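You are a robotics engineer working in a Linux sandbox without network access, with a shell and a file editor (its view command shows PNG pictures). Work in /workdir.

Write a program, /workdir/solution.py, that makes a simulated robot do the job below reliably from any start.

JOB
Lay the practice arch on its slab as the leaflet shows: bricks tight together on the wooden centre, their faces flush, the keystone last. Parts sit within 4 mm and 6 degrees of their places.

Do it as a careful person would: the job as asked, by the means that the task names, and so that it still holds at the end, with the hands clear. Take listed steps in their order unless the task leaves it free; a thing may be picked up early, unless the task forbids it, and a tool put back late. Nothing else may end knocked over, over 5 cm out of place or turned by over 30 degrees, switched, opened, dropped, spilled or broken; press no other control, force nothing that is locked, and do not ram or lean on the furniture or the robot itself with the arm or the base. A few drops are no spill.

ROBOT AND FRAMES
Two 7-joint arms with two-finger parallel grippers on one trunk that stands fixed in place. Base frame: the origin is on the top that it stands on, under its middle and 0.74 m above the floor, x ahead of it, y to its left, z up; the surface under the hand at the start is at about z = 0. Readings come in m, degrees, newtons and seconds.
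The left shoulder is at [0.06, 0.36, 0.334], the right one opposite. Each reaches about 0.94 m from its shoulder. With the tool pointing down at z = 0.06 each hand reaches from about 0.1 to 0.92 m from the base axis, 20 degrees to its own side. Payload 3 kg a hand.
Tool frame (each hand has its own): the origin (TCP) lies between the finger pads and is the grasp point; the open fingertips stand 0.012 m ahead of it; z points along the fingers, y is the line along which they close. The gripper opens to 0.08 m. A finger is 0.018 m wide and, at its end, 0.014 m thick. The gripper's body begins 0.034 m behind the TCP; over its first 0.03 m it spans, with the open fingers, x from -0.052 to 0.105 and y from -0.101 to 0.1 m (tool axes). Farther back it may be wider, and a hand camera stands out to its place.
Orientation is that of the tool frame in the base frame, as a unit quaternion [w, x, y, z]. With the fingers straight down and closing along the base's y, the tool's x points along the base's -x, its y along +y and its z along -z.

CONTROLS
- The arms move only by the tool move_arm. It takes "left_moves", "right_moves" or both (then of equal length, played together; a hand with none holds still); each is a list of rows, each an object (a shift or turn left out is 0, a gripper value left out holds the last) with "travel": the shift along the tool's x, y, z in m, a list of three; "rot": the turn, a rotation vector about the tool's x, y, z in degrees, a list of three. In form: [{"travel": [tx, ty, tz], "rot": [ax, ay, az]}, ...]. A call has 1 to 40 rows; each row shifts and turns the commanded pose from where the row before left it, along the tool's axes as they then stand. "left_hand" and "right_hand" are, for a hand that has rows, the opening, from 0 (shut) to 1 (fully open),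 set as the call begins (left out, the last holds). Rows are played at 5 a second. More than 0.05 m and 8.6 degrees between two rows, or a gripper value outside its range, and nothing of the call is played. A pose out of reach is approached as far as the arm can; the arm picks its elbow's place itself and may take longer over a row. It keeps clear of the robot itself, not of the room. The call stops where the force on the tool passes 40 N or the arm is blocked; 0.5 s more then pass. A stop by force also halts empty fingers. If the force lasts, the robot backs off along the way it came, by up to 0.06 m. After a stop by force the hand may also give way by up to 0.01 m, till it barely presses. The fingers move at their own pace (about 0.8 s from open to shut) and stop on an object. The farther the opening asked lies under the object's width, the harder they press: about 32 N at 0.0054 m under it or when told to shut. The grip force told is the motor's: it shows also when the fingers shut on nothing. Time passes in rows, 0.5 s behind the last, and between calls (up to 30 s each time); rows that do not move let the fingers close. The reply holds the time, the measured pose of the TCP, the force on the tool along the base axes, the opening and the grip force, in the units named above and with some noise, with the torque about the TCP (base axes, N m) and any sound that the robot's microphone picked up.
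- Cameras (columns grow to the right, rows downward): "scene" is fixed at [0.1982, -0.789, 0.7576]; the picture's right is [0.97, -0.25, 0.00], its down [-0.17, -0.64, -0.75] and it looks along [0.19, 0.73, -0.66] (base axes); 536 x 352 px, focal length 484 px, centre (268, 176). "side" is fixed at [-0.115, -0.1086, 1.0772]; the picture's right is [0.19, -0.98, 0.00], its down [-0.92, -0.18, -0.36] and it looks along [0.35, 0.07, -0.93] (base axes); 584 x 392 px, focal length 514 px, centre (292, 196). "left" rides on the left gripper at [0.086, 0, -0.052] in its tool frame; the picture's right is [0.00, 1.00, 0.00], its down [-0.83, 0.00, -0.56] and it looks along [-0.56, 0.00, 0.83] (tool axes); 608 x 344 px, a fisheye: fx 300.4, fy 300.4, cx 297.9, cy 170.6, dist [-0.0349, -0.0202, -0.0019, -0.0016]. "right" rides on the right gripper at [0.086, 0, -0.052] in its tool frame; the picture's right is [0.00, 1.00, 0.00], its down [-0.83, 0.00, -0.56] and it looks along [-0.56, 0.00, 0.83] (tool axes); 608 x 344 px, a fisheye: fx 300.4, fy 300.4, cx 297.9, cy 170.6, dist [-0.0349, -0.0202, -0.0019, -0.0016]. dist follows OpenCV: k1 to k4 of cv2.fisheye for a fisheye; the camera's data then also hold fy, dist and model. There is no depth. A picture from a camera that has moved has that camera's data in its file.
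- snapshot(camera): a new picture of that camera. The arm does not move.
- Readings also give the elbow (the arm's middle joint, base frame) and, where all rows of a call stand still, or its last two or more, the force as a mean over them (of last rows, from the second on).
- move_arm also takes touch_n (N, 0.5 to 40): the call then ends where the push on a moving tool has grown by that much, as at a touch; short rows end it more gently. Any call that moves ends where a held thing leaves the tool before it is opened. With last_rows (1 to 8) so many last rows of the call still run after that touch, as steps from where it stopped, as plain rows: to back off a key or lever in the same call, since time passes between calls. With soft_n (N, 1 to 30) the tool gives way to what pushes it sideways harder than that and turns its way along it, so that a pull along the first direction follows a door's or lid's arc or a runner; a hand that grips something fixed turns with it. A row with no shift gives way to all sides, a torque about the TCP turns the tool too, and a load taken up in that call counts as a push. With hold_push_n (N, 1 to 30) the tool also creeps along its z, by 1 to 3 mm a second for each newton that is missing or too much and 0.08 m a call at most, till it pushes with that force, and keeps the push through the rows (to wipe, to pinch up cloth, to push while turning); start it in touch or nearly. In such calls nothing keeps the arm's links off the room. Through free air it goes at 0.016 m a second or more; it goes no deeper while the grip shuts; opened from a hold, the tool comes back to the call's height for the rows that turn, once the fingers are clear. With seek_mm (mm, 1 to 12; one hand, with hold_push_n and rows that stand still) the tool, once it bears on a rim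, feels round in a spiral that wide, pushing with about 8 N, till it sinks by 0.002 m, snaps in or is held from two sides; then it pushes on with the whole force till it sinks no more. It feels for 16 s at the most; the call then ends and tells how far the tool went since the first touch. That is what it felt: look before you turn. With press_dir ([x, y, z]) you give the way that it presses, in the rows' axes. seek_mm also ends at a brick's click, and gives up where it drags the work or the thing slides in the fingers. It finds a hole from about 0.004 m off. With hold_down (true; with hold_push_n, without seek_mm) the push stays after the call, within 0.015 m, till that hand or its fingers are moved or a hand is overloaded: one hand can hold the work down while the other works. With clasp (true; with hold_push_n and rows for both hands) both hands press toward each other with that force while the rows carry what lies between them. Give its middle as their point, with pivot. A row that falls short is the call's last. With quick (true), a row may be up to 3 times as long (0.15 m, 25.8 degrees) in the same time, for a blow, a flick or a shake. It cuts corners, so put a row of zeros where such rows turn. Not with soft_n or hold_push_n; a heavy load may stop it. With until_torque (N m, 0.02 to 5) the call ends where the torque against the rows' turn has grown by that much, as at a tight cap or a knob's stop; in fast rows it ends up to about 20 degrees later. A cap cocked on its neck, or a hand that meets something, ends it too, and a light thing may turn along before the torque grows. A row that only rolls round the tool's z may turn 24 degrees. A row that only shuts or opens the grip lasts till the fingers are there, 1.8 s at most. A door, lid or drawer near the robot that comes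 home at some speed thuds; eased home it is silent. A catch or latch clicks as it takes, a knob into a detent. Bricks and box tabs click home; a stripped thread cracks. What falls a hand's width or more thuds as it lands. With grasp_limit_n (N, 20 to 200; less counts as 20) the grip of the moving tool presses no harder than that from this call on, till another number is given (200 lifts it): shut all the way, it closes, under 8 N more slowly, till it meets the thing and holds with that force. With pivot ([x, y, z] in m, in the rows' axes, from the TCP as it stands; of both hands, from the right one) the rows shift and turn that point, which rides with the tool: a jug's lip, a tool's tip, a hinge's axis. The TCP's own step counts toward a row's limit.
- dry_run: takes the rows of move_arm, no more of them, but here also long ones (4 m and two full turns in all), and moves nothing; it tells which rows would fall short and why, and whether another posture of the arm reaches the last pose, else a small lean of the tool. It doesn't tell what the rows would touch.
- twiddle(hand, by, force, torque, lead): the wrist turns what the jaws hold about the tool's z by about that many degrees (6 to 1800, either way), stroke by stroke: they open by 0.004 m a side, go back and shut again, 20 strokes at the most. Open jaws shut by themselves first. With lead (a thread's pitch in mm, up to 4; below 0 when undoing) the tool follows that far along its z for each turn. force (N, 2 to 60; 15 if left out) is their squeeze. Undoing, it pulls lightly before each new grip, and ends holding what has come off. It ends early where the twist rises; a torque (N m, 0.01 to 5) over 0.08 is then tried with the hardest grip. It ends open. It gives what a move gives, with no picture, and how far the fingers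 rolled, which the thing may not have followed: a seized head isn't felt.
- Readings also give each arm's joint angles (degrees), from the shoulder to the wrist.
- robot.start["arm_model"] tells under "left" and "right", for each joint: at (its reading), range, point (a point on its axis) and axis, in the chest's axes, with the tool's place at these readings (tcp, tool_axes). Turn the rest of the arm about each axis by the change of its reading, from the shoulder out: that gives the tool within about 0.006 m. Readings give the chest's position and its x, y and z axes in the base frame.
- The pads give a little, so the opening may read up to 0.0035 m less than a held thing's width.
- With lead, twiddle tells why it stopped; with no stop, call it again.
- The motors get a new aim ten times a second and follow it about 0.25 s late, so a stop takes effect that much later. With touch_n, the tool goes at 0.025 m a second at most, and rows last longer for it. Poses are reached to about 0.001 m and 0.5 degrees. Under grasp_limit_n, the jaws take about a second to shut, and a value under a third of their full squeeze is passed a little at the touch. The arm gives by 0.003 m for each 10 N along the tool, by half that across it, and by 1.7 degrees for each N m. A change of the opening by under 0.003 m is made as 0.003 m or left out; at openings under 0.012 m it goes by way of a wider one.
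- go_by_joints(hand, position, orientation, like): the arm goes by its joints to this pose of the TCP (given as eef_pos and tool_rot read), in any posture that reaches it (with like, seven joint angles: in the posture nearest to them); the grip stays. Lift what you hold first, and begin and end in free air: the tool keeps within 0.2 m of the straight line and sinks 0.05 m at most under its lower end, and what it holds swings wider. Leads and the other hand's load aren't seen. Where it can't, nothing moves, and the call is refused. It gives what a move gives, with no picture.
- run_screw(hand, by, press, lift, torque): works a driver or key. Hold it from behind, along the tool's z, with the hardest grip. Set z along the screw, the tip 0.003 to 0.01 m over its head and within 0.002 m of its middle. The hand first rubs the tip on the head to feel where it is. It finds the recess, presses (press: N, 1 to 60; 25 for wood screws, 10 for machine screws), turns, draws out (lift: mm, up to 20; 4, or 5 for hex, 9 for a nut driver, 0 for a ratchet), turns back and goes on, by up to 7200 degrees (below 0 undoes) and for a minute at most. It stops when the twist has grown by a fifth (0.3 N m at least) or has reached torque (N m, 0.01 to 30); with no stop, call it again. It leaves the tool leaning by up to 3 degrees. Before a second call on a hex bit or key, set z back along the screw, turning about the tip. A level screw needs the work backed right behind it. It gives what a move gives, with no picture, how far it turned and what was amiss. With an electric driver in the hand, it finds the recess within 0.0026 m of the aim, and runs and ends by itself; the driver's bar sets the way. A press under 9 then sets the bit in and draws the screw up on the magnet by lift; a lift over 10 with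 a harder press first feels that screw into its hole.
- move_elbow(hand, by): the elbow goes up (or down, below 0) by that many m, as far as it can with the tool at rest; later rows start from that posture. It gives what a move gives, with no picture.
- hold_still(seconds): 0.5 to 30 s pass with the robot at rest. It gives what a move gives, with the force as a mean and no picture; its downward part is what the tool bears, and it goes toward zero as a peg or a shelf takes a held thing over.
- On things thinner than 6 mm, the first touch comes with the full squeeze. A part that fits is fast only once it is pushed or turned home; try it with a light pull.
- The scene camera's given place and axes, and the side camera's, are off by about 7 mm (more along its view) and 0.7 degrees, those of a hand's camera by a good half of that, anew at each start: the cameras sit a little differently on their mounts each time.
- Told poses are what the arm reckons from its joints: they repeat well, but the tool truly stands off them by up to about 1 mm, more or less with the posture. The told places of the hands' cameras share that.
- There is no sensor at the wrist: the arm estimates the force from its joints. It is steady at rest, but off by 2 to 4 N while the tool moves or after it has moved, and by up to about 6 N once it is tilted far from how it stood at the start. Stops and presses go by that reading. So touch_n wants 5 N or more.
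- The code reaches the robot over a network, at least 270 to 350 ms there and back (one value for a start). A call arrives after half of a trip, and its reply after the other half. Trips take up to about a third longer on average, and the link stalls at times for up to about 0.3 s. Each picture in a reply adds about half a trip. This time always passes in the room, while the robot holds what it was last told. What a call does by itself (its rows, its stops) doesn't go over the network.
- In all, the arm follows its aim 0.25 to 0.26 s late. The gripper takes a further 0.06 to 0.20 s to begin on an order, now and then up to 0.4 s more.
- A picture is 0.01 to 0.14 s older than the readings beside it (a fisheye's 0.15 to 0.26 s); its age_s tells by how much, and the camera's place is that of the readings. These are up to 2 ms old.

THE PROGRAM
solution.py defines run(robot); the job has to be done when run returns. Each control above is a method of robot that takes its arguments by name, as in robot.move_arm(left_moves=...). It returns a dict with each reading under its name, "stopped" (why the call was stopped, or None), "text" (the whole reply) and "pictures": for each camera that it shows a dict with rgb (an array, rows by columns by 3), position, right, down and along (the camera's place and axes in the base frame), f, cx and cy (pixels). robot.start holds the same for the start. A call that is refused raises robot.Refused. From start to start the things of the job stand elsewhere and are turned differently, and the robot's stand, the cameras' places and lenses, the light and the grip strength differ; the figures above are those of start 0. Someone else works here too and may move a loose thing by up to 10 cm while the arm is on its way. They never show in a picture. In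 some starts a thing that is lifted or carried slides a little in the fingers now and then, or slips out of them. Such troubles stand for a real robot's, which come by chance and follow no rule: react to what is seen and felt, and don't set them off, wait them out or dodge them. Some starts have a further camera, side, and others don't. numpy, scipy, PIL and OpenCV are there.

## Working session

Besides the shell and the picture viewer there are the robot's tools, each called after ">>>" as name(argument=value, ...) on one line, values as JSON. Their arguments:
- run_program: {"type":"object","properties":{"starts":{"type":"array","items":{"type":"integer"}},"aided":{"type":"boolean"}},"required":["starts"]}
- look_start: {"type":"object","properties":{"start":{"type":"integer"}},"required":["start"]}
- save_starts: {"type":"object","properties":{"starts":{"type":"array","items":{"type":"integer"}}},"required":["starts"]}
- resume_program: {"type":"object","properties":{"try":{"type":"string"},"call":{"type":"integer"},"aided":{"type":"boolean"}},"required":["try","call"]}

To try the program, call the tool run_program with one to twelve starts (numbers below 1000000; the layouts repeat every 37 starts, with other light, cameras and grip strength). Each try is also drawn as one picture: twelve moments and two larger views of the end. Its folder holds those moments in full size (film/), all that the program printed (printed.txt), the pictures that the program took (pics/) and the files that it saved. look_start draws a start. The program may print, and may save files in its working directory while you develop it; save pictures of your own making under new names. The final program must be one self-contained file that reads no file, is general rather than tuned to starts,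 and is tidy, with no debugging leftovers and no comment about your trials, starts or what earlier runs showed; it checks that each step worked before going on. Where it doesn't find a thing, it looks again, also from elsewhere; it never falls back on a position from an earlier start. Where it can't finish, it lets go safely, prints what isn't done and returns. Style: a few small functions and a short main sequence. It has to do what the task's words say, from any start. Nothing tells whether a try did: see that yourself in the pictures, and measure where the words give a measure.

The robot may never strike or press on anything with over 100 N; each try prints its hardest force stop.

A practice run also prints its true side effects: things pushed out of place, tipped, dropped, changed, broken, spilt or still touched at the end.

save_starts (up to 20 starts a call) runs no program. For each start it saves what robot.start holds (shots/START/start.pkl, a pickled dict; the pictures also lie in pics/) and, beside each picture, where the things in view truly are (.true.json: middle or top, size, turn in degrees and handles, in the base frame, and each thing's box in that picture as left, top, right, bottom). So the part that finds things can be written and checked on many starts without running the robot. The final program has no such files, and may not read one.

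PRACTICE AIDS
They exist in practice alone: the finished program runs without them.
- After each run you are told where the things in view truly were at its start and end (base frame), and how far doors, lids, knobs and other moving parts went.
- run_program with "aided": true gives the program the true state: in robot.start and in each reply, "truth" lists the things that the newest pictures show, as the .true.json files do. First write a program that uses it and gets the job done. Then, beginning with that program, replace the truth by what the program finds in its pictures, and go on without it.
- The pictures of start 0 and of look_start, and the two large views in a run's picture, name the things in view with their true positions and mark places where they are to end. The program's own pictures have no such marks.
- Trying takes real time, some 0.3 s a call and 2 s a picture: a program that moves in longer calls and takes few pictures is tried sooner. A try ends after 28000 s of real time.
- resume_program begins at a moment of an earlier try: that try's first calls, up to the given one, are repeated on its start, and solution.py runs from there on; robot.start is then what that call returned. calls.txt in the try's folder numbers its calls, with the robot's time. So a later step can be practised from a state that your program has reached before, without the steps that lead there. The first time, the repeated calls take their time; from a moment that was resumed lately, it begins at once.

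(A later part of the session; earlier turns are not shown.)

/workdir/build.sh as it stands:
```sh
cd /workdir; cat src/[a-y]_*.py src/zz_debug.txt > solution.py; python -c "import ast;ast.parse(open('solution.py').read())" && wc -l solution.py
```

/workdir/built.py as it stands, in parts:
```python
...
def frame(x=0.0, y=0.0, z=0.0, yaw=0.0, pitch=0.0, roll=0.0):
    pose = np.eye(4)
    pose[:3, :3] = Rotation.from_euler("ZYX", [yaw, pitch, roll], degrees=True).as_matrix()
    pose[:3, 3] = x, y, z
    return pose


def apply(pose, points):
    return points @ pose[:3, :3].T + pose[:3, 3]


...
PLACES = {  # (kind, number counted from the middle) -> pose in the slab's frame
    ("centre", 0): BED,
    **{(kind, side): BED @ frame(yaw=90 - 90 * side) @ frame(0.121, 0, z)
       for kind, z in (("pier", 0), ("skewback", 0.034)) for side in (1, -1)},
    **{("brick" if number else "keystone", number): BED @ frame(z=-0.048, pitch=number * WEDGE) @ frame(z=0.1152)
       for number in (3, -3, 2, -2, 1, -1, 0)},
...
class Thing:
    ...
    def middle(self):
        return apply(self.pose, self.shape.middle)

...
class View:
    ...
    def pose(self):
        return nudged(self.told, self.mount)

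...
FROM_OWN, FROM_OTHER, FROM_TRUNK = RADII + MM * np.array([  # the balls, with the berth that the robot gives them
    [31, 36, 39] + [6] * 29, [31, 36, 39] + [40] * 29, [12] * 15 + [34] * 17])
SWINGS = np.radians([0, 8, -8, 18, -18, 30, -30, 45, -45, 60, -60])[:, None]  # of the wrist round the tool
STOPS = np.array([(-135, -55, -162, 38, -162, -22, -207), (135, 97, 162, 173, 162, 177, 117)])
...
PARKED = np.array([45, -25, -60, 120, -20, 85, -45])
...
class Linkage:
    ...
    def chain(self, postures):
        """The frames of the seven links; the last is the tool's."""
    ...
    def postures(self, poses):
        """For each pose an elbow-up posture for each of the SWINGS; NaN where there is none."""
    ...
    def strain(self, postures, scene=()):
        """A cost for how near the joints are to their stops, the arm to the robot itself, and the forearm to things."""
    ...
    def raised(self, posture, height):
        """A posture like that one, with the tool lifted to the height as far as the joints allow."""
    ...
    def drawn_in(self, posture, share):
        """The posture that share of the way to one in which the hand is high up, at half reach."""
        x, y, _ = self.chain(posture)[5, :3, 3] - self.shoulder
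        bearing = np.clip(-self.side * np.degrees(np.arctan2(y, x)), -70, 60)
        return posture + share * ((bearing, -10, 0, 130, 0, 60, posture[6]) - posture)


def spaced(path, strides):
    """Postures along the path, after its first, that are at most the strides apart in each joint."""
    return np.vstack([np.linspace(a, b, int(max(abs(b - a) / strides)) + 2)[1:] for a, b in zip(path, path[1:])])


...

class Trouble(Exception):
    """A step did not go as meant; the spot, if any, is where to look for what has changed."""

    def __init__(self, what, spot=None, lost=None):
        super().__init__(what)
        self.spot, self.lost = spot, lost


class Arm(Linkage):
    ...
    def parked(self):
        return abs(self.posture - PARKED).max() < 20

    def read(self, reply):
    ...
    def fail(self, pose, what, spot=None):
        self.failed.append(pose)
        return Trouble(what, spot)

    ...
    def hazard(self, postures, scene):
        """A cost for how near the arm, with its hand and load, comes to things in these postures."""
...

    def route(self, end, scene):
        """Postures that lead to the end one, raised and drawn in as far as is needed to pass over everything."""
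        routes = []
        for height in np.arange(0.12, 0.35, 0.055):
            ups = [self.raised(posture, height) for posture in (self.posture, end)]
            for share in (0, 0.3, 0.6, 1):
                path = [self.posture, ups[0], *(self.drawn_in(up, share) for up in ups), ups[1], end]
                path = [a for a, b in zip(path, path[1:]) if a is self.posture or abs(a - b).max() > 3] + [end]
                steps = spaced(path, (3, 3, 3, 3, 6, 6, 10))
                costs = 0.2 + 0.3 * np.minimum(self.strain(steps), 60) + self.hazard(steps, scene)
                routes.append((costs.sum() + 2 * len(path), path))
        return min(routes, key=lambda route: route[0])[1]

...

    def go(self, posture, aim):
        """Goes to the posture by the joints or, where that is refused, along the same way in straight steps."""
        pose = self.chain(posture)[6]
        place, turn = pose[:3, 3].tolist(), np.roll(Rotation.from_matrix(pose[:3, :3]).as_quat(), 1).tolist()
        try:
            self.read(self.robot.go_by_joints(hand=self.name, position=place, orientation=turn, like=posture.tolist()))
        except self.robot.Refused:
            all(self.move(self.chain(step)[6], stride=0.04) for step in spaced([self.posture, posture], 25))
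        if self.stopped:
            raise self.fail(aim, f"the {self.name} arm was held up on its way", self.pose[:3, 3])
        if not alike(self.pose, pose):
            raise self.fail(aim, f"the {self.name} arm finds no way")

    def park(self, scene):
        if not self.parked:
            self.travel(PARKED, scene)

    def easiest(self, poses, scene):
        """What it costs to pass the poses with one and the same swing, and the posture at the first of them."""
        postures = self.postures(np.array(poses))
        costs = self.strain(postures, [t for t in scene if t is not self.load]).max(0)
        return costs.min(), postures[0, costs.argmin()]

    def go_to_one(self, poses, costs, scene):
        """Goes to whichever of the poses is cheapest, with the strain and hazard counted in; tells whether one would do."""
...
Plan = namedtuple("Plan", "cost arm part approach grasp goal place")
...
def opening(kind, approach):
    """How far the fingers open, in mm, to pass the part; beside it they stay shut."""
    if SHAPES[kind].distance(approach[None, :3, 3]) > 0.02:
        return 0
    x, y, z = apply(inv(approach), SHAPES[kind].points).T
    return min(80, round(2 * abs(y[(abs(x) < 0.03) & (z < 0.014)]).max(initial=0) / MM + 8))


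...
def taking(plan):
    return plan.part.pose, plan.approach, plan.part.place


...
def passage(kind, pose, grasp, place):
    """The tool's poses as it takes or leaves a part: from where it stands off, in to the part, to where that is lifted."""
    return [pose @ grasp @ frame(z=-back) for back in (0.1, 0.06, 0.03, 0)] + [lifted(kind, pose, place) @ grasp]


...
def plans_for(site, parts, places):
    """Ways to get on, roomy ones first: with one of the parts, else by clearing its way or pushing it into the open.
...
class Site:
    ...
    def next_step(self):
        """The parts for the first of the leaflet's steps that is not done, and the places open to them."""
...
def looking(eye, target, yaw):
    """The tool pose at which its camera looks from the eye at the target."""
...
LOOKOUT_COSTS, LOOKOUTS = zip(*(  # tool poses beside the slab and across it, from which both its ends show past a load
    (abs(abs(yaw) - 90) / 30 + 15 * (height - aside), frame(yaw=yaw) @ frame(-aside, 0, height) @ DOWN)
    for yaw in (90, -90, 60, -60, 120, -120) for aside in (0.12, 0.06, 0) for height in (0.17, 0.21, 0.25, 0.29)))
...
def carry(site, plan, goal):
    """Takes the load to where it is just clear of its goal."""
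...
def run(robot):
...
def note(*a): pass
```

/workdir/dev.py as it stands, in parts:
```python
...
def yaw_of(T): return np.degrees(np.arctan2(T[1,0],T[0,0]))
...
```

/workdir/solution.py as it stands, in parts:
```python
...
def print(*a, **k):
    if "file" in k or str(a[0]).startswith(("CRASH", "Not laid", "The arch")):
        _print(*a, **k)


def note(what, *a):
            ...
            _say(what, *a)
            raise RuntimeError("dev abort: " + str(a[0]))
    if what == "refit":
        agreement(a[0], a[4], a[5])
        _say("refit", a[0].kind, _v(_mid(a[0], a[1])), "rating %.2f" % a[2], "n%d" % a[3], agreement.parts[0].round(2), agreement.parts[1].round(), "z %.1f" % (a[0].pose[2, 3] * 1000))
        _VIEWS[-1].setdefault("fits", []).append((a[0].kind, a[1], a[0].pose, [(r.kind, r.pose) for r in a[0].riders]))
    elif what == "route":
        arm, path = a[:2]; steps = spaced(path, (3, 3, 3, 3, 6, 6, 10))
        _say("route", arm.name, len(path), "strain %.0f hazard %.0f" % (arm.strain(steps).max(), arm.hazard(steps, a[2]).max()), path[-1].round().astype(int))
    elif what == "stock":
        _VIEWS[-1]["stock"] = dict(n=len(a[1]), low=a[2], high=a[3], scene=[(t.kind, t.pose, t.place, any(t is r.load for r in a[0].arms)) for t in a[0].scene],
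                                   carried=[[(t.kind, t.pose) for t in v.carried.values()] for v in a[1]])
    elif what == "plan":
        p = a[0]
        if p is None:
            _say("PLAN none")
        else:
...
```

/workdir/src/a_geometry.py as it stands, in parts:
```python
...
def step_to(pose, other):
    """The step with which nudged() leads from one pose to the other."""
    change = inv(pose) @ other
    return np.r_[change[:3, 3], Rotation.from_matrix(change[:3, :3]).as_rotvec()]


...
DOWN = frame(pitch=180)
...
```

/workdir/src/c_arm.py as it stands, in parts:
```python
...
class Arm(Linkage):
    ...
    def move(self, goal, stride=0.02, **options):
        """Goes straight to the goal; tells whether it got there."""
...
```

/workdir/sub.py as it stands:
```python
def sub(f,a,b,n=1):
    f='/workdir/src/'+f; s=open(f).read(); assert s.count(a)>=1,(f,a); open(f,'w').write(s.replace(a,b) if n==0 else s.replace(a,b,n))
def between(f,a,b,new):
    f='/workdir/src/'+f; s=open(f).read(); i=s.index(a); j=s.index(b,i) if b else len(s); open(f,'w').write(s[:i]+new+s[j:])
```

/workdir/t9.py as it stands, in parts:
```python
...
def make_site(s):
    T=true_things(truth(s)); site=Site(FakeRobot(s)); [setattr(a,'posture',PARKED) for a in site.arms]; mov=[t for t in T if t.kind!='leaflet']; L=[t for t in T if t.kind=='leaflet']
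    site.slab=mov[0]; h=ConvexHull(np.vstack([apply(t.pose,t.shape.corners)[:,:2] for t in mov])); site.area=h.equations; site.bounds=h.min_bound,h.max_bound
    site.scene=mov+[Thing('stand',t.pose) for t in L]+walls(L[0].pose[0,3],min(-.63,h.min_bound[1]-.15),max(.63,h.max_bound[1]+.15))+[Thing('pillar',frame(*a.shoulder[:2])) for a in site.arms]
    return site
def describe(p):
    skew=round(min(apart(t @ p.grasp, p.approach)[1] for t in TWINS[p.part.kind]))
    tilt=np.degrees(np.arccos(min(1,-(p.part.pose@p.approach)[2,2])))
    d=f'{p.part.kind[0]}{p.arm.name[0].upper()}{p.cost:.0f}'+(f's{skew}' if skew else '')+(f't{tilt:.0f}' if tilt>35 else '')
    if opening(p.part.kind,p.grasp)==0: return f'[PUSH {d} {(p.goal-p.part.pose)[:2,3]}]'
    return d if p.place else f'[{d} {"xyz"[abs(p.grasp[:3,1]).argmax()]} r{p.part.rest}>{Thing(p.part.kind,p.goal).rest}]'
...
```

```bash
cd /workdir && export OMP_NUM_THREADS=1; cat > resite.py <<'P'
from t9 import *
def resite(run,which=-1):
    s=int(run.split('start')[1])%37
    site=make_site(s); V=pickle.load(open(f'runs/{run}/log.pkl','rb'))['views']
    st=[v['stock'] for v in V if 'stock' in v][which]
    site.scene=[Thing(k,p,pl) for k,p,pl,_ in st['scene']]
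    site.slab=next(t for t in site.scene if t.kind=='slab'); site.slab.riders=[t for t in site.scene if t.place]
    return site
def plot(site,name='v/a.png',extra=()):
    im=np.full((900,1300,3),255,np.uint8); px=lambda p:np.c_[650-p[:,1]*1000,800-p[:,0]*1000].round().astype(np.int32)
    for t in list(site.scene)+list(extra):
        c=apply(t.pose,t.shape.corners); cv2.polylines(im,[cv2.convexHull(px(c))],True,(0,0,0) if t not in extra else (0,0,255)); cv2.putText(im,t.kind[:2]+(str(t.rest) if t.loose else ''),tuple(px(t.middle[None])[0]),0,.4,(255,0,0))
    g=np.stack(np.meshgrid(np.arange(-.1,.8,.01),np.arange(-.65,.65,.01)),-1).reshape(-1,2); ins=(np.c_[g,np.ones(len(g))]@site.area.T).max(1)<0
    for p in px(g[ins]): im[p[1]%900,p[0]%1300]=(0,160,0)
    cv2.imwrite(name,im)
P
python - <<'P'
from resite import *
site=resite('021_start25'); plot(site)
for t in site.scene: print(t.kind,t.middle,round(yaw_of(t.pose)),t.place)
P
```

```text
wall [0.85 0.   0.5 ] 0 None
wall [ 0.   -0.93  0.5 ] -90 None
wall [0.   0.83 0.5 ] 90 None
pillar [0.06 0.36 0.2 ] 0 None
pillar [ 0.06 -0.36  0.2 ] 0 None
slab [ 0.39 -0.2   0.04] 88 None
pier [ 0.39 -0.08  0.04] 88 ('pier', 1)
pier [ 0.38 -0.32  0.04] -93 ('pier', -1)
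keystone [ 0.23 -0.29  0.04] -71 None
brick [ 0.19 -0.5   0.03] -4 None
brick [ 0.12 -0.2   0.03] -34 None
brick [ 0.24 -0.15  0.03] -70 None
brick [ 0.28 -0.06  0.03] -37 None
brick [ 0.17 -0.06  0.03] 80 None
brick [ 0.46 -0.55  0.03] -6 None
stand [0.64 0.51 0.13] 0 None
stand [ 0.64 -0.23  0.13] 0 None
centre [ 0.39 -0.2   0.06] 88 ('centre', 0)
skewback [ 0.52 -0.39  0.02] 90 None
skewback [ 0.39 -0.08  0.08] 88 ('skewback', 1)
```

View /workdir/v/a.png

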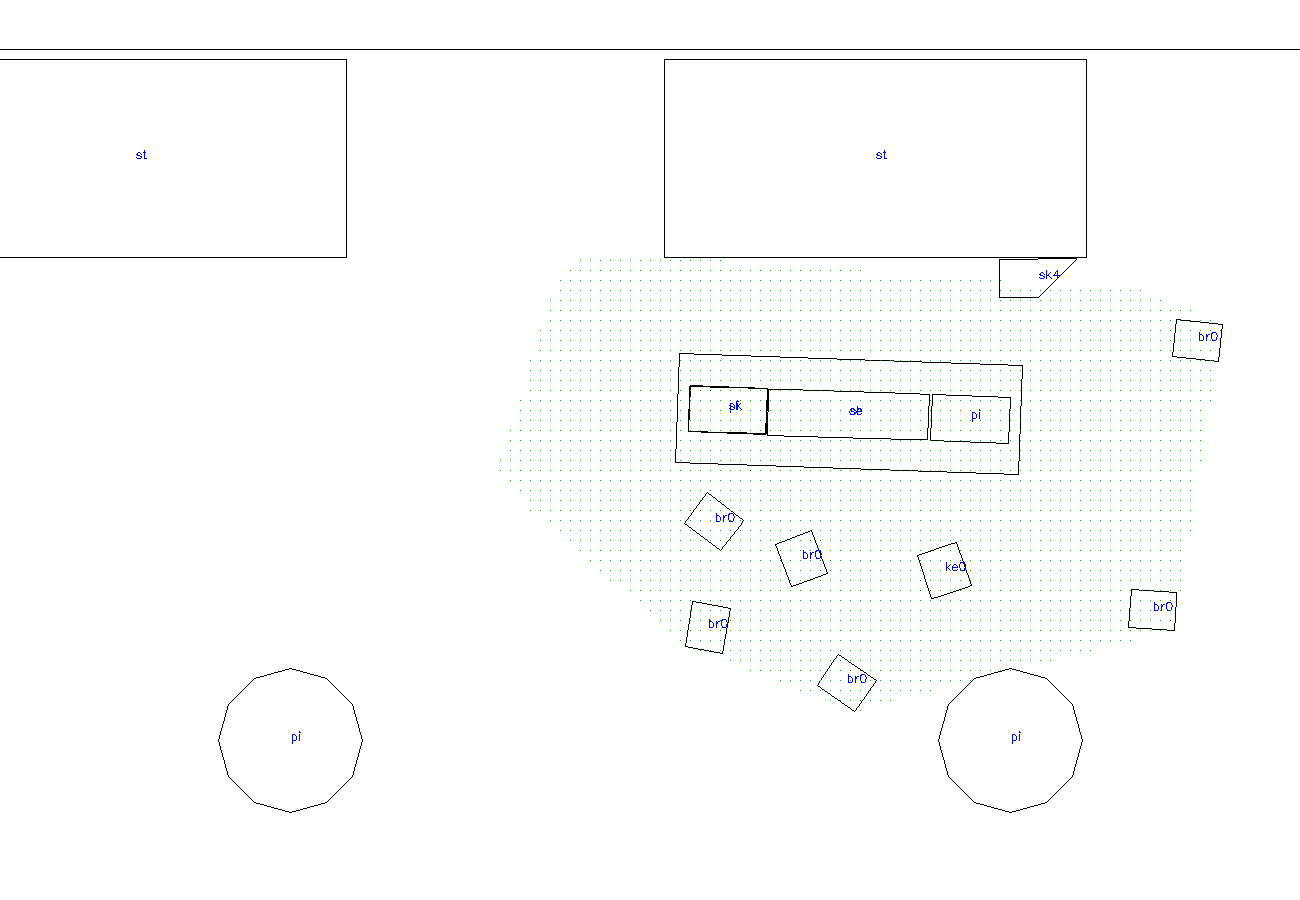

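```bash
cd /workdir && export OMP_NUM_THREADS=1; cp -r src src_v6; python - <<'P'
from sub import *
sub('c_arm.py','[31, 36, 39] + [6] * 29, [31, 36, 39] + [40] * 29,','[31, 36, 39] + [6] * 29, [72] * 32,')
between('c_arm.py','    def route(self','    def go(self','''    def rate(self, vias, end, scene):
        """The route through the vias to the end, with its cost and by how much its worst spot is worse than its ends."""
        path = [self.posture, *vias, end]
        path = [a for a, b in zip(path, path[1:]) if a is self.posture or abs(a - b).max() > 3] + [end]
        steps = np.vstack([self.posture, spaced(path, (3, 3, 3, 3, 6, 6, 10))])
        costs = 0.3 * np.minimum(self.strain(steps), 5000) + self.hazard(steps, scene)
        return Route((costs + 0.2).sum() + 2 * len(path), costs.max() - max(costs[[0, -1]]), np.array(vias), path)

    def route(self, end, scene):
        """A route that is raised and drawn in so as to pass over everything, and bent round what is still in the way."""
        ups = ([self.raised(posture, height) for posture in (self.posture, end)] for height in np.arange(0.12, 0.35, 0.055))
        best = min((self.rate([a, self.drawn_in(a, share), self.drawn_in(b, share), b], end, scene)
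                    for a, b in ups for share in (0, 0.3, 0.6, 1)), key=lambda route: route.cost)
        for _ in range(400):
            if best.excess < 7:
                break
            bend = DICE.normal(0, DICE.uniform(3, 25), 7) * (DICE.random(7) < 0.5) * (DICE.random((4, 1)) < 0.5)
            best = min(best, self.rate(np.clip(best.vias + bend, *STOPS), end, scene), key=lambda route: route.cost)
        return best

    def travel(self, end, scene):
        """Goes by the joints to the end posture, once the other arm is parked."""
        if end is not PARKED:
            self.other.park(scene)
        route, aim = self.route(end, scene), self.chain(end)[6]
        note("route", self, route.path, scene, route.excess)
        if route.excess > 20:
            raise self.fail(aim, f"the {self.name} arm has no clear route")
        for posture in spaced(route.path, (70, 70, 70, 70, 90, 90, 360)):
            if abs(posture - self.posture).max() > 0.3:
                self.go(posture, aim)

''')
sub('c_arm.py','''class Trouble(Exception):''','''Route = namedtuple("Route", "cost excess vias path")
DICE = np.random.default_rng(0)


class Trouble(Exception):''')
s=open('src/zz_debug.txt').read()
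s=s.replace('''arm.hazard(steps, a[2]).max()), path[-1]''','''arm.hazard(steps, a[2]).max()), "excess %.0f" % a[3], path[-1]''')
open('src/zz_debug.txt','w').write(s)
P
cat > t36.py <<'P'
# offline walk through the whole job's routes
from t9 import *
import built
LOG=[]
def travel(self,end,scene):
    if end is not PARKED: self.other.park(scene)
    t=time.time(); r=self.route(end,scene); LOG.append((r.excess,time.time()-t,self.name,self.posture.round(),end.round(),bool(self.load),len(r.path)))
    if r.excess>20: raise self.fail(self.chain(end)[6],'no route')
    self.posture=end.copy(); self.pose=self.chain(end)[6]
Arm.travel=travel
def slide(arm,pose):
    q=arm.postures(pose[None])[0]; d=np.nan_to_num(abs(q-arm.posture).max(1),nan=999); arm.posture=q[d.argmin()]; arm.pose=pose
def walk(site,p):
    arm,part=p.arm,p.part; poses=passage(part.kind,*taking(p))
    arm.travel(arm.easiest(poses,site.scene)[1],site.scene)
    if opening(part.kind,p.approach)==0:
        slide(arm,frame(z=.05)@p.goal@p.approach); return
    slide(arm,poses[3]); slide(arm,poses[4]); arm.load,arm.grasp=part,p.grasp
    try:
        if p.place: arm.go_to_one(site.slab.pose@LOOKOUTS,LOOKOUT_COSTS,site.scene)
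        carry(site,p,p.goal)
    finally: arm.load=None
    slide(arm,p.goal@p.grasp); slide(arm,p.goal@p.grasp@frame(z=-.1))
def around(site,spot):
    spot=np.array([*spot[:2],.03]); n=0
    for bearing in (60,180,300):
        eyes=[apply(frame(*spot,yaw=bearing+swing),np.array([0.13,0,height])) for swing in (0,35,-35) for height in (0.3,0.4)]
        poses=[looking(eye,spot,yaw) for eye in eyes for yaw in range(0,360,30)]
        for arm in sorted(site.arms,key=lambda arm:norm(spot-arm.shoulder)):
            try:
                if arm.go_to_one(poses,[10*pose[2,3] for pose in poses],site.scene): n+=1; break
            except Trouble as e: pass
    return n
def job(site,rng=None):
    out=[]
    while len(out)<25:
        parts,places=site.next_step()
        if not places: break
        if not parts:
            t=Thing(places[0][0],site.slab.pose@PLACES[places[0]],places[0]); site.scene.append(t); site.slab.riders.append(t); continue
        p=next(plans_for(site,parts,places),None)
        if p is None:
            out.append(f'**{parts[0].kind}{parts[0].pose[:2,3]}r{parts[0].rest}**'); p=Plan(0,None,parts[0],None,None,site.slab.pose@PLACES[places[0]],places[0])
        else:
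            out.append(describe(p))
            try: walk(site,p)
            except Trouble as e: out[-1]+='!!'+str(e); continue
            if rng is not None and rng.random()<.3: around(site,p.part.middle)
        p.part.pose,p.part.place=p.goal,p.place
        if p.place: site.slab.riders.append(p.part)
    return out
if __name__=='__main__':
  for s in (map(int,sys.argv[1:]) if len(sys.argv)>1 else range(37)):
    t0=time.time(); LOG.clear(); out=job(make_site(s),np.random.default_rng(s))
    print(s,round(time.time()-t0),'routes',len(LOG),'%.0fs'%sum(l[1] for l in LOG),' '.join(o for o in out if len(o)>4 or int(o[2:])>12),flush=True)
    for l in LOG:
        if l[0]>7 or l[1]>1.5: print('    exc %.0f t %.1f'%l[:2],*l[2:],flush=True)
P
(python t36.py $(seq 0 2 36) > o1.txt 2>&1 &) ; timeout 560 python t36.py $(seq 1 2 36) > o2.txt 2>&1; cat o1.txt o2.txt | sed 's/ \+/ /g; s/\. / /g' | cut -c1-200
```

```text
0 40 routes 65 10s cR4s8 [sR12 y r0>0] bR8s8 bL10t48 [bR8t50 x r0>0]
2 83 routes 72 10s pR9s8 [PUSH pR20t45 [ 0.11 -0.05]] pL17 sL33s15t57 bL5s8 [kR14s15 x r0>0]
4 33 routes 49 8s cL8s8 pR16s8 sR9t48 sR15s8 [bR7t50 x r0>0]
6 46 routes 58 8s cL4s8 pL14s8 bR13s15 bL19s15 [bR8t50 x r0>0]
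8 27 routes 65 6s [pL7 y r0>0] pL15s8 [sR15s8t41 y r0>0] [bR4 x r0>0] bL17s8t41
10 26 routes 56 6s sL8s15 [bL6t50 x r0>0]
12 28 routes 59 6s pR16s15 sR16s25 bL6s8 bL10t40
14 29 routes 51 6s sR7s15 bL7t40 bL8s15 bL10t48 [bR8t50 x r0>0]
16 46 routes 73 8s cL8s15 [pR10t50 y r0>0] pL15s8 [sR2 y r0>0] [pL16s8t50 y r0>0] sR11s15 bR5s8 bR11s15 kL6s8
18 25 routes 51 5s cL7s8 pR14s15 sR7s8 sR8s8
20 93 routes 70 8s cL3s8 [pR7s8 y r0>0] pR20s8 [sR14s8t41 y r0>0] bR18s8 bR31s25t40 [kR14s8t60 x r0>0] kR9s8
22 34 routes 69 7s cR8s15 pL14s8 [pL8t40 y r0>0] [bR4 x r0>0] [sL16s8t41 y r0>0] sR7s8 bR6t40 bR15s15
24 15 routes 48 4s sR16t40 bL8s15
26 35 routes 56 7s sL13s8 bR7s8 bR14t48 [bR5t40 x r0>0] bL7s8
1 26 routes 54 9s 
 exc 461 t 2.2 right [ 76 11 -11 124 6 102 2.] [ 95 -32 48 165 -18 79 -40.] False 6
3 57 routes 51 7s cR9s8 bR14t56 bR15s8t49 **brick[ 0.21 -0.41]r0**
5 47 routes 67 9s cL4s8 pR16s15 [bL1 y r0>0] [kL2 y r0>0] [sR19s15t52 y r0>0]
7 43 routes 66 17s sL7s8 sL14t40 bR8t48 [bR14s8t41 y r0>0]
 exc 438 t 2.0 right [102 -11 38 151 -29 86 -28.] [ 55 -16 -0 150 16 86 -19.] False 6
 exc 370 t 2.3 right [ 71 13 -9 120 14 101 -5.] [103 -24 38 162 -35 71 -55.] False 6
 exc 475 t 2.3 left [ 45 -25 -60 120 -20 85 -45] [ 31 -28 85 126 -21 78 -62.] False 6
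9 34 routes 61 7s pL11s8 [bL19s15 y r0>0]
11 27 routes 62 7s cR4s8 [pR6t50 y r0>0] pL17s15 sR9s8
13 34 routes 61 7s pR17s8 sL15t48 bR14t56 bR6t40 [bR3 x r0>0] bL14 [bL3 x r0>0]
15 25 routes 51 5s bR16s8t41 [bR9t60 y r0>0]
17 44 routes 69 10s cR4s8 [bL6t40 x r0>0] [sL31s22t37 y r0>0] bR10t40 bR12t48 bR12s15
 exc 468 t 1.3 left [ 77 -23 67 152 -17 82 -37.] [ 32 15 43 124 6 100 17.] False 6
19 37 routes 51 6s pL19s15 bR20s15t40 [bL5t40 x r0>0] bL14s8
21 30 routes 63 7s [pR14t40 y r0>0] [bL9t60 y r0>0] bL13t40
23 73 routes 53 7s [cR11t50 y r0>0] cR13 bR16s15t35 bR42s35t40
25 36 routes 67 6s cL11s8 pL9s8 pR14s8 bR7t40 [bR5t40 x r0>0] [kL7 x r0>0]
```

```bash
cd /workdir && export OMP_NUM_THREADS=1; sleep 60; timeout 400 python t36.py 27 29 31 33 35 | sed 's/ \+/ /g; s/\. / /g' | cut -c1-200; tail -n +15 o1.txt | sed 's/ \+/ /g; s/\. / /g' | cut -c1-200; python - <<'P'
from resite import *
plot(make_site(3))
P
```

```text
27 140 routes 58 10s cL7s8 sR9t48 bR17t40 [bL4 x r0>0] bL40s25 kR8t40
29 48 routes 67 9s pL19s15 [pL17s25 y r0>0] bL9s8 [bR4 x r0>0] bR8s15
31 53 routes 56 8s pR13s8 bL6s15 bL7t40 [bL1 x r0>0]
33 42 routes 62 8s cL6s8 sL13 bL9s8 [bR3 x r0>0] [bL2 x r0>0] bR14s8
35 34 routes 58 7s cR6s8 pL9s8 [pL16s8t41 y r0>0] bR10t48 bR13s8t49 [bL7t50 x r0>0] kL6s8
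28 24 routes 50 8s pL9s8
30 50 routes 63 9s cR3s8 bL4s8 [bR2 x r0>0] bL15s8
32 31 routes 45 8s cL5s8 bL7t40 kL8s15
34 30 routes 50 8s cL7s8 pL16s15 bR8t48 bR12s8 kL12s8
36 46 routes 53 11s [pL1 y r0>0] sR4s8 bR7s8 bL14s15 bL20s8t41
 exc 2 t 1.9 left [ 81 -27 61 156 -17 79 -40.] [ 47 14 24 122 6 102 11.] False 6
```

View /workdir/v/a.png

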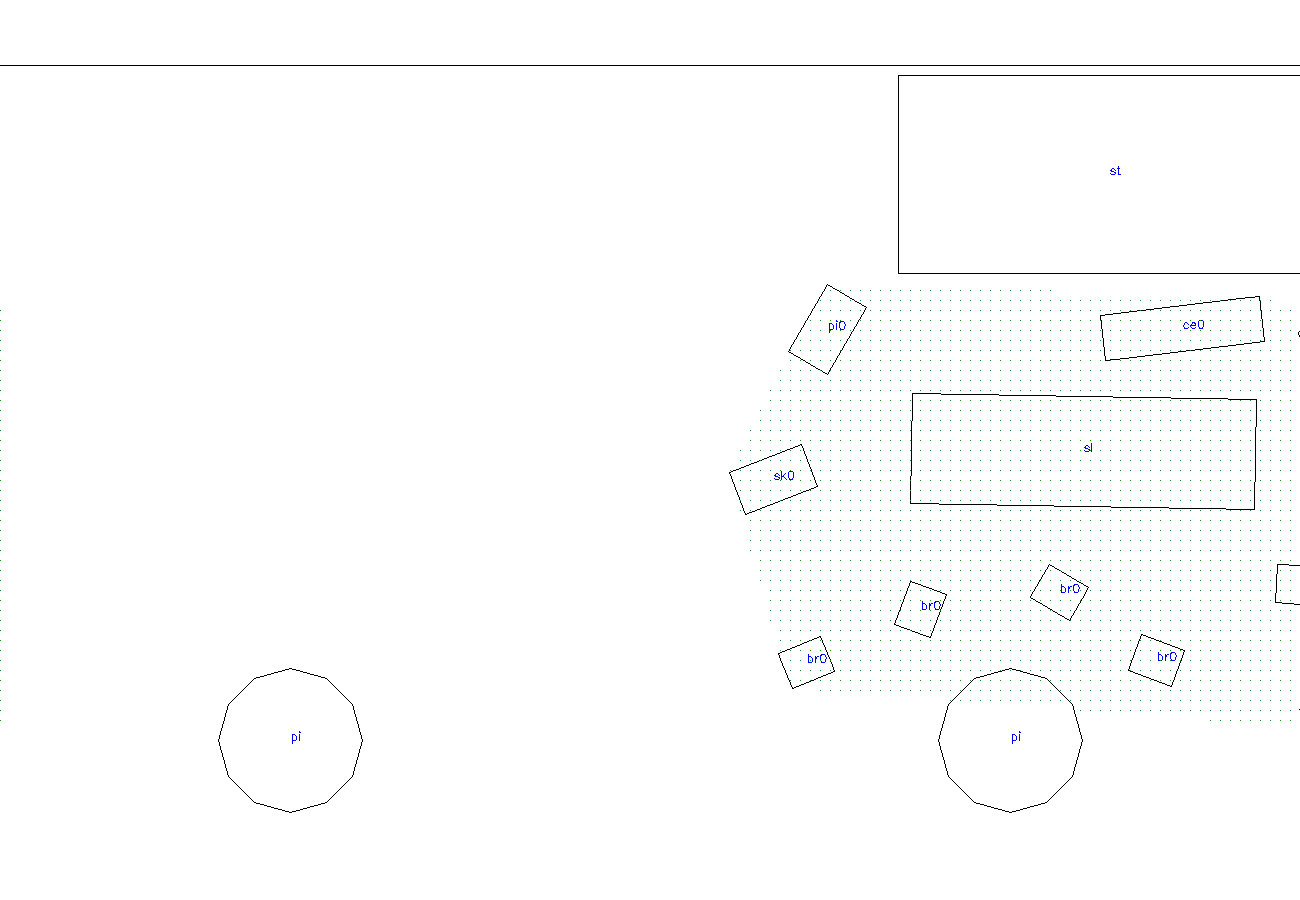

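```bash
cd /workdir && grep -l cal18 *.py; ls -la cal18.pkl runs/018_start*; cat exp3.txt | head -70; grep -n "cal18" t*.py | head
```

```text
t20.py
t27.py
-rw-r--r-- 1 agent agent 570979 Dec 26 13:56 cal18.pkl

runs/018_start23:
total 1864
drwxr-xr-x  4 agent agent    4096 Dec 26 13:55 .
drwxr-xr-x 95 agent agent    4096 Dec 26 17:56 ..
-rw-r--r--  1 agent agent   11258 Jan  1  1970 calls.txt
drwxr-xr-x  2 agent agent    4096 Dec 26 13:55 film
-rw-r--r--  1 agent agent 1641593 Jan  1  1970 film.png
-rw-r--r--  1 agent agent  193001 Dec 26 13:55 out.pkl
drwxr-xr-x  2 agent agent    4096 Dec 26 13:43 pics
-rw-r--r--  1 agent agent       0 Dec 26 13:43 printed.txt
-rw-r--r--  1 agent agent   40507 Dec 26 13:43 solution.py

runs/018_start7:
total 1768
drwxr-xr-x  4 agent agent    4096 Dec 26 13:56 .
drwxr-xr-x 95 agent agent    4096 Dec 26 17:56 ..
-rw-r--r--  1 agent agent   11534 Jan  1  1970 calls.txt
drwxr-xr-x  2 agent agent    4096 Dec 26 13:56 film
-rw-r--r--  1 agent agent 1541541 Jan  1  1970 film.png
-rw-r--r--  1 agent agent  193241 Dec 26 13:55 out.pkl
drwxr-xr-x  2 agent agent    4096 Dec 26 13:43 pics
-rw-r--r--  1 agent agent       0 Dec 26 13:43 printed.txt
-rw-r--r--  1 agent agent   40507 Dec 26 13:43 solution.py


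import pickle, re
def note(*a): pass
def run(robot):
    rng = np.random.default_rng(int(robot.start["left_eef_pos"][0] * 1e4)); out = []
    arms = left, right = Arm(robot, "left"), Arm(robot, "right")
    left.other, right.other = right, left
    scene = [Thing("wall", frame(0.57))]
    for arm in arms:
        arm.move(frame(z=0.38 - arm.pose[2, 3]) @ arm.pose, stride=0.04)
    for arm in arms:
        for cat in ("other", "own", "other", "own", "trunk"):
            c = {"own": arm.shoulder, "other": arm.other.shoulder, "trunk": np.zeros(3)}[cat]
            inward = -arm.side if cat == "own" else arm.side
            n = 0
            while n < 6:
                a = np.radians(rng.uniform(-10, 85) if cat != "trunk" else rng.uniform(-30, 60)) * inward
                d = np.array([np.cos(a), np.sin(a), 0])
                T0 = frame(*(c[:2] + 0.3 * d[:2]), 0.2, yaw=rng.uniform(0, 360)) @ DOWN
                try:
                    if not arm.go_to_one([T0], [15], scene): continue
                except Trouble as e:
                    print(e); continue
                n += 1
                for k in range(7):
                    spin = frame(yaw=rng.uniform(0, 360)); z = rng.choice([0.02, 0.04, 0.04, 0.07, 0.11])
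                    turn = spin @ frame(pitch=rng.uniform(0, 35) * rng.integers(2)) @ inv(spin) @ frame(yaw=rng.uniform(-45, 45))
                    T = np.eye(4); T[:3, :3] = turn[:3, :3] @ arm.pose[:3, :3]; T[:3, 3] = *(c[:2] + 0.27 * d[:2]), z
                    step = step_to(arm.pose, T)
                    rows = [{"travel": step[:3].tolist(), "rot": np.degrees(step[3:]).tolist()}] + [{"travel": (-0.005 * d @ T[:3, :3]).tolist()}] * 36
                    r = robot.dry_run(**{arm.name + "_moves": rows})
                    out.append(dict(side=arm.side, cat=cat, T=T, d=d, text=r["text"], q=arm.posture, other=arm.other.posture))
    pickle.dump(out, open("out.pkl", "wb"))
t20.py:27:pickle.dump(D,open('cal18.pkl','wb'))
t27.py:11:D=pickle.load(open('cal18.pkl','rb')); R=[]
```

```bash
cd /workdir && cat t20.py t27.py; python - <<'P'
import pickle,collections,re
D=pickle.load(open('cal18.pkl','rb')); print(len(D),D[0].keys())
print(collections.Counter((d['cat'],d.get('why')) for d in D))
P
python -c "
import pickle
s=pickle.load(open('/workdir/shots/0/start.pkl','rb')); print(s.keys()); print(s['arm_model'].keys()); print(s['arm_model']['right'])"
```

```text
from dev import *
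D=[o for s in (23,7) for o in pickle.load(open(f'runs/018_start{s}/out.pkl','rb'))]
print(len(D)); print(D[0]['text'][:600])
rows=[]
for o in D:
    m=re.search(r'\(row (\d+): (.*?); short by ([\d.]+) m and ([\d.]+)',o['text'])
    o['why']=m and m.group(2); 
    if m:
        o['n']=int(m.group(1)); o['short']=float(m.group(3))
print(Counter((o['cat'],re.sub(r'\d','',o['why'] or '')[:40],o.get('n')==1) for o in D).most_common())
for cat in ('other','own','trunk'):
    R=[]
    for o in D:
        if o['cat']==cat and o['why'] and 'meet' in o['why'] and 'joint' not in o['why'] and o['n']>1:
            L=Linkage(o['side']); T=frame(*(-o['d']*(0.005*(o['n']-1)-o['short'])))@o['T']; o['Tb']=T
            q=L.postures(T[None])[0,0]
            if not np.isfinite(q).all(): continue
            b=L.balls(q); n=Linkage(-o['side']).balls(o['other']) if cat=='other' else b
            if cat=='trunk':
                d=(norm(b[15:,:2],axis=1)-RADII[15:])[:,None]
            else: d=norm(b[15:,None]-n[:11],axis=-1)-RADII[15:,None]-RADII[:11]
            i,j=np.unravel_index(d.argmin(),d.shape); o['q2']=q
            R.append((i+15,j,d.min()*1000,o['short']*1000,o['why'][-10:]))
    print(cat,len(R),Counter(r[4] for r in R),'short',np.percentile([r[3] for r in R],[0,50,100]))
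    for k,c in sorted(Counter(r[:2] for r in R).items()):
        print('  ',*k,c,np.percentile([r[2] for r in R if r[:2]==k],[0,25,50,75,100]).round())
pickle.dump(D,open('cal18.pkl','wb'))
from dev import *
from t18 import gaps
OLD=[45,-15,-95,135,-10,45,-45]
for d in sorted(glob.glob('runs/017_*/log.txt')):
    lines=open(d).read().split('\n')
    for i,l in enumerate(lines):
        if ' mv ' in l and 'did not get' not in lines[i+1] and float(l.split(' w ')[1].split()[1])>10 and float(l.split(' w ')[1].split()[0])<.08:
            q=[int(x) for x in re.findall(r'-?\d+',l[l.index(' q ['):])]; side=1 if 'left' in l else -1
            g,p=gaps(side,q,OLD); n=[int(x) for x in re.findall(r'(-?\d+)\(',g)]
            if n[0]<45 or n[1]<50 or n[2]<40: print(d[5:17],l.split()[1],g,p)
D=pickle.load(open('cal18.pkl','rb')); R=[]
for o in D:
    if 'q2' in o and o['cat']!='trunk':
        L=Linkage(o['side']); b=L.balls(o['q2']); n=Linkage(-o['side']).balls(o['other']) if o['cat']=='other' else b
        d=norm(b[15:,None]-n[:11],axis=-1)-RADII[15:,None]-RADII[:11]; i,j=np.unravel_index(d.argmin(),d.shape)
        w=np.sort(d[:8].min(1))[0]
        if i+15>=25 and j<3 and w>d.min()+.02:
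            v=b[i+15]-n[0]; R.append((abs(np.degrees(np.arctan2(v[1],v[0]))),b[i+15,2]*1000,d.min()*1000,i+15,j))
R=np.array(R)
for z0,z1 in ((0,80),(80,125),(125,200)):
    print('z',z0,z1)
    for a in range(0,120,20):
        r=R[(R[:,0]>=a)&(R[:,0]<a+20)&(R[:,1]>=z0)&(R[:,1]<z1)]
        print('  ',a,' '.join('%d:%.0f'%(x[3],x[2]) for x in r[np.argsort(r[:,3])]))
840 dict_keys(['side', 'cat', 'T', 'd', 'text', 'q', 'other', 'why', 'n', 'short', 'Tb', 'q2'])
Counter({('other', "the arm would meet the robot's body"): 271, ('own', "the arm would meet the robot's body"): 183, ('own', 'joint 4 at its end (1 is at the shoulder)'): 133, ('trunk', "the arm would meet the robot's body"): 102, ('trunk', None): 61, ('other', 'the arm would meet the other arm'): 50, ('other', 'the arm is stretched'): 11, ('own', 'joint 4, 7 at its end (1 is at the shoulder)'): 9, ('own', 'joint 2, 4 at its end (1 is at the shoulder)'): 5, ('other', 'joint 7 at its end (1 is at the shoulder)'): 4, ('own', 'joint 3, 7 at its end (1 is at the shoulder)'): 3, ('trunk', 'joint 7 at its end (1 is at the shoulder)'): 2, ('trunk', 'joint 4 at its end (1 is at the shoulder)'): 2, ('own', 'joint 4, 6 at its end (1 is at the shoulder)'): 1, ('own', 'joint 7 at its end (1 is at the shoulder)'): 1, ('trunk', 'joint 1, 2 at its end (1 is at the shoulder)'): 1, ('own', 'joint 1, 4 at its end (1 is at the shoulder)'): 1})
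dict_keys(['stopped', 'text', 'time', 'left_eef_pos', 'left_tool_rot', 'left_wrist_force', 'left_moment', 'left_width', 'left_grasp_force', 'left_joint angles', 'left_elbow', 'right_eef_pos', 'right_tool_rot', 'right_wrist_force', 'right_moment', 'right_width', 'right_grasp_force', 'right_joint angles', 'right_elbow', 'chest position', 'chest axes', 'pictures', 'arm_model'])
dict_keys(['left', 'right'])
{'at': [-1.94, -7.77, 0.97, 128.31, 0.16, 59.48, -1.04], 'range': [[-164.0, 164.0], [-99.0, 99.0], [-164.0, 164.0], [6.0, 174.0], [-164.0, 164.0], [-33.0, 179.0], [-209.0, 119.0]], 'point': [[0.06, -0.36, 0.0], [0.06, -0.36, 0.0], [0.0173, -0.3586, 0.3131], [0.099, -0.3599, 0.3243], [0.4716, -0.3666, 0.2002], [0.4716, -0.3666, 0.2002], [0.5596, -0.3682, 0.0932]], 'axis': [[0.0, 0.0, 1.0], [0.0338, 0.9994, 0.0], [-0.1351, 0.0046, 0.9908], [0.0171, 0.9999, -0.0023], [0.8611, -0.0159, -0.5082], [0.0185, 0.9998, 0.0001], [-0.0004, 0.0001, -1.0]], 'slides': [False, False, False, False, False, False, False], 'tcp': [0.5595, -0.3682, -0.0068], 'tool_axes': [[-1.0, 0.0003, 0.0004], [0.0003, 1.0, 0.0001], [-0.0004, 0.0001, -1.0]]}
```

```bash
cd /workdir && cat > exp6.txt <<'P'


import pickle, re
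def note(*a): pass
def run(robot):
    rng = np.random.default_rng(int(robot.start["left_eef_pos"][0] * 1e4)); out = []
    arms = left, right = Arm(robot, "left"), Arm(robot, "right")
    left.other, right.other = right, left
    scene = [Thing("wall", frame(0.57))]
    for arm in arms:
        arm.move(frame(z=0.38 - arm.pose[2, 3]) @ arm.pose, stride=0.04)
    for arm in arms:
        c, n = arm.other.shoulder, 0
        while n < 14:
            a = np.radians(rng.uniform(-25, 75)) * arm.side
            d = np.array([np.cos(a), np.sin(a), 0])
            T0 = frame(*(c[:2] + 0.33 * d[:2]), 0.2, yaw=rng.uniform(0, 360)) @ DOWN
            try:
                if not arm.go_to_one([T0], [15], scene): continue
            except Trouble as e:
                print(e); continue
            n += 1
            for k in range(16):
                spin = frame(yaw=rng.uniform(0, 360)); z = rng.choice([0.03, 0.05, 0.08, 0.1, 0.12, 0.15, 0.2])
                turn = spin @ frame(pitch=rng.uniform(0, 35) * (rng.random() < 0.7)) @ inv(spin) @ frame(yaw=rng.uniform(-45, 45))
                T = np.eye(4); T[:3, :3] = turn[:3, :3] @ arm.pose[:3, :3]; T[:3, 3] = *(c[:2] + 0.30 * d[:2]), z
                step = step_to(arm.pose, T)
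                rows = [{"travel": step[:3].tolist(), "rot": np.degrees(step[3:]).tolist()}] + [{"travel": (-0.005 * d @ T[:3, :3]).tolist()}] * 39
                r = robot.dry_run(**{arm.name + "_moves": rows})
                out.append(dict(side=arm.side, cat="other", T=T, d=d, text=r["text"], q=arm.posture, other=arm.other.posture))
    pickle.dump(out, open("out.pkl", "wb"))
P
cat src/a_geometry.py src/b_vision.py src/c_arm.py exp6.txt > solution.py
```

```text
(no output)
```

>>> run_program(starts=[23,7], aided=true)

```text
start 23: the program ran to its end; ended at 279 s after 494 calls; force stops 0; side effects: none; picture: runs/024_start23/film.png
truly, at the start (base frame, m): arch slab middle [0.362, -0.525, 0.045], turned -90.0 degrees; arch centre middle [0.18, -0.524, 0.034], turned 47.0 degrees; pier brick middle [0.445, -0.287, 0.017], turned -163.0 degrees; skewback middle [0.228, -0.187, 0.019], turned -151.0 degrees; pier brick middle [0.139, -0.837, 0.017], turned 98.0 degrees; skewback middle [0.473, -0.857, 0.019], turned 164.0 degrees; arch brick middle [0.475, -0.447, 0.028], turned -98.0 degrees; arch brick middle [0.237, -0.4, 0.028], turned -81.0 degrees; arch brick middle [0.396, -0.202, 0.028], turned -7.0 degrees; arch brick middle [0.486, -0.723, 0.028], turned 69.0 degrees; arch brick middle [0.164, -0.66, 0.028], turned 178.0 degrees; arch brick middle [0.408, -0.76, 0.028], turned -173.0 degrees; keystone middle [0.242, -0.706, 0.036], turned -148.0 degrees; mould wall middle [0.467, 0.09, 0.025], turned 92.0 degrees; leaflet middle [0.641, 0.215, 0.133], turned -90.0 degrees; wing nut middle [0.372, 0.005, 0.012], turned -10.0 degrees
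truly, at the end (base frame, m): arch slab middle [0.362, -0.525, 0.045], turned -90.0 degrees; arch centre middle [0.18, -0.524, 0.034], turned 47.0 degrees; pier brick middle [0.445, -0.287, 0.017], turned -163.0 degrees; skewback middle [0.228, -0.187, 0.019], turned -151.0 degrees; pier brick middle [0.139, -0.837, 0.017], turned 98.0 degrees; skewback middle [0.473, -0.857, 0.019], turned 164.0 degrees; arch brick middle [0.475, -0.447, 0.028], turned -98.0 degrees; arch brick middle [0.237, -0.4, 0.028], turned -81.0 degrees; arch brick middle [0.396, -0.202, 0.028], turned -7.0 degrees; arch brick middle [0.486, -0.723, 0.028], turned 69.0 degrees; arch brick middle [0.164, -0.66, 0.028], turned 178.0 degrees; arch brick middle [0.408, -0.76, 0.028], turned -173.0 degrees; keystone middle [0.242, -0.706, 0.036], turned -148.0 degrees; mould wall middle [0.459, 0.34, 0.025], turned -88.0 degrees; mould plate middle [0.352, 0.215, 0.049], turned -90.0 degrees; cell cover middle [0.375, 0.425, 0.02], turned -85.0 degrees

start 7: the program ran to its end; ended at 275 s after 491 calls; force stops 0; side effects: none; picture: runs/024_start7/film.png
truly, at the start (base frame, m): arch slab middle [0.325, -0.011, 0.045], turned -98.0 degrees; arch centre middle [0.449, -0.063, 0.034], turned -87.0 degrees; pier brick middle [0.463, 0.128, 0.017], turned 174.0 degrees; skewback middle [0.147, 0.199, 0.019], turned 1.0 degrees; pier brick middle [0.476, -0.382, 0.017], turned -70.0 degrees; skewback middle [0.065, -0.108, 0.019], turned -73.0 degrees; arch brick middle [0.181, 0.051, 0.028], turned -61.0 degrees; arch brick middle [0.459, 0.233, 0.028], turned -172.0 degrees; arch brick middle [0.352, 0.233, 0.028], turned -127.0 degrees; arch brick middle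 [0.319, -0.246, 0.028], turned 80.0 degrees; arch brick middle [0.081, -0.21, 0.028], turned -89.0 degrees; arch brick middle [0.249, -0.349, 0.028], turned -130.0 degrees; keystone middle [0.451, -0.225, 0.036], turned 35.0 degrees; leaflet middle [0.641, -0.025, 0.133], turned -90.0 degrees; filling collar middle [0.377, 0.41, 0.01], turned 0.0 degrees
truly, at the end (base frame, m): arch slab middle [0.325, -0.011, 0.045], turned -98.0 degrees; arch centre middle [0.449, -0.063, 0.034], turned -87.0 degrees; pier brick middle [0.463, 0.128, 0.017], turned 174.0 degrees; skewback middle [0.147, 0.199, 0.019], turned 1.0 degrees; pier brick middle [0.476, -0.382, 0.017], turned -70.0 degrees; skewback middle [0.065, -0.108, 0.019], turned -73.0 degrees; arch brick middle [0.181, 0.051, 0.028], turned -61.0 degrees; arch brick middle [0.459, 0.233, 0.028], turned -172.0 degrees; arch brick middle [0.352, 0.233, 0.028], turned -127.0 degrees; arch brick middle [0.319, -0.246, 0.028], turned 80.0 degrees; arch brick middle [0.081, -0.21, 0.028], turned -89.0 degrees; arch brick middle [0.249, -0.349, 0.028], turned -130.0 degrees; keystone middle [0.451, -0.225, 0.036], turned 35.0 degrees; filling collar middle [0.377, 0.41, 0.01], turned 0.0 degrees; wing nut middle [0.372, 0.505, 0.012], turned -10.0 degrees; wing nut middle [0.282, 0.505, 0.012], turned -10.0 degrees
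```

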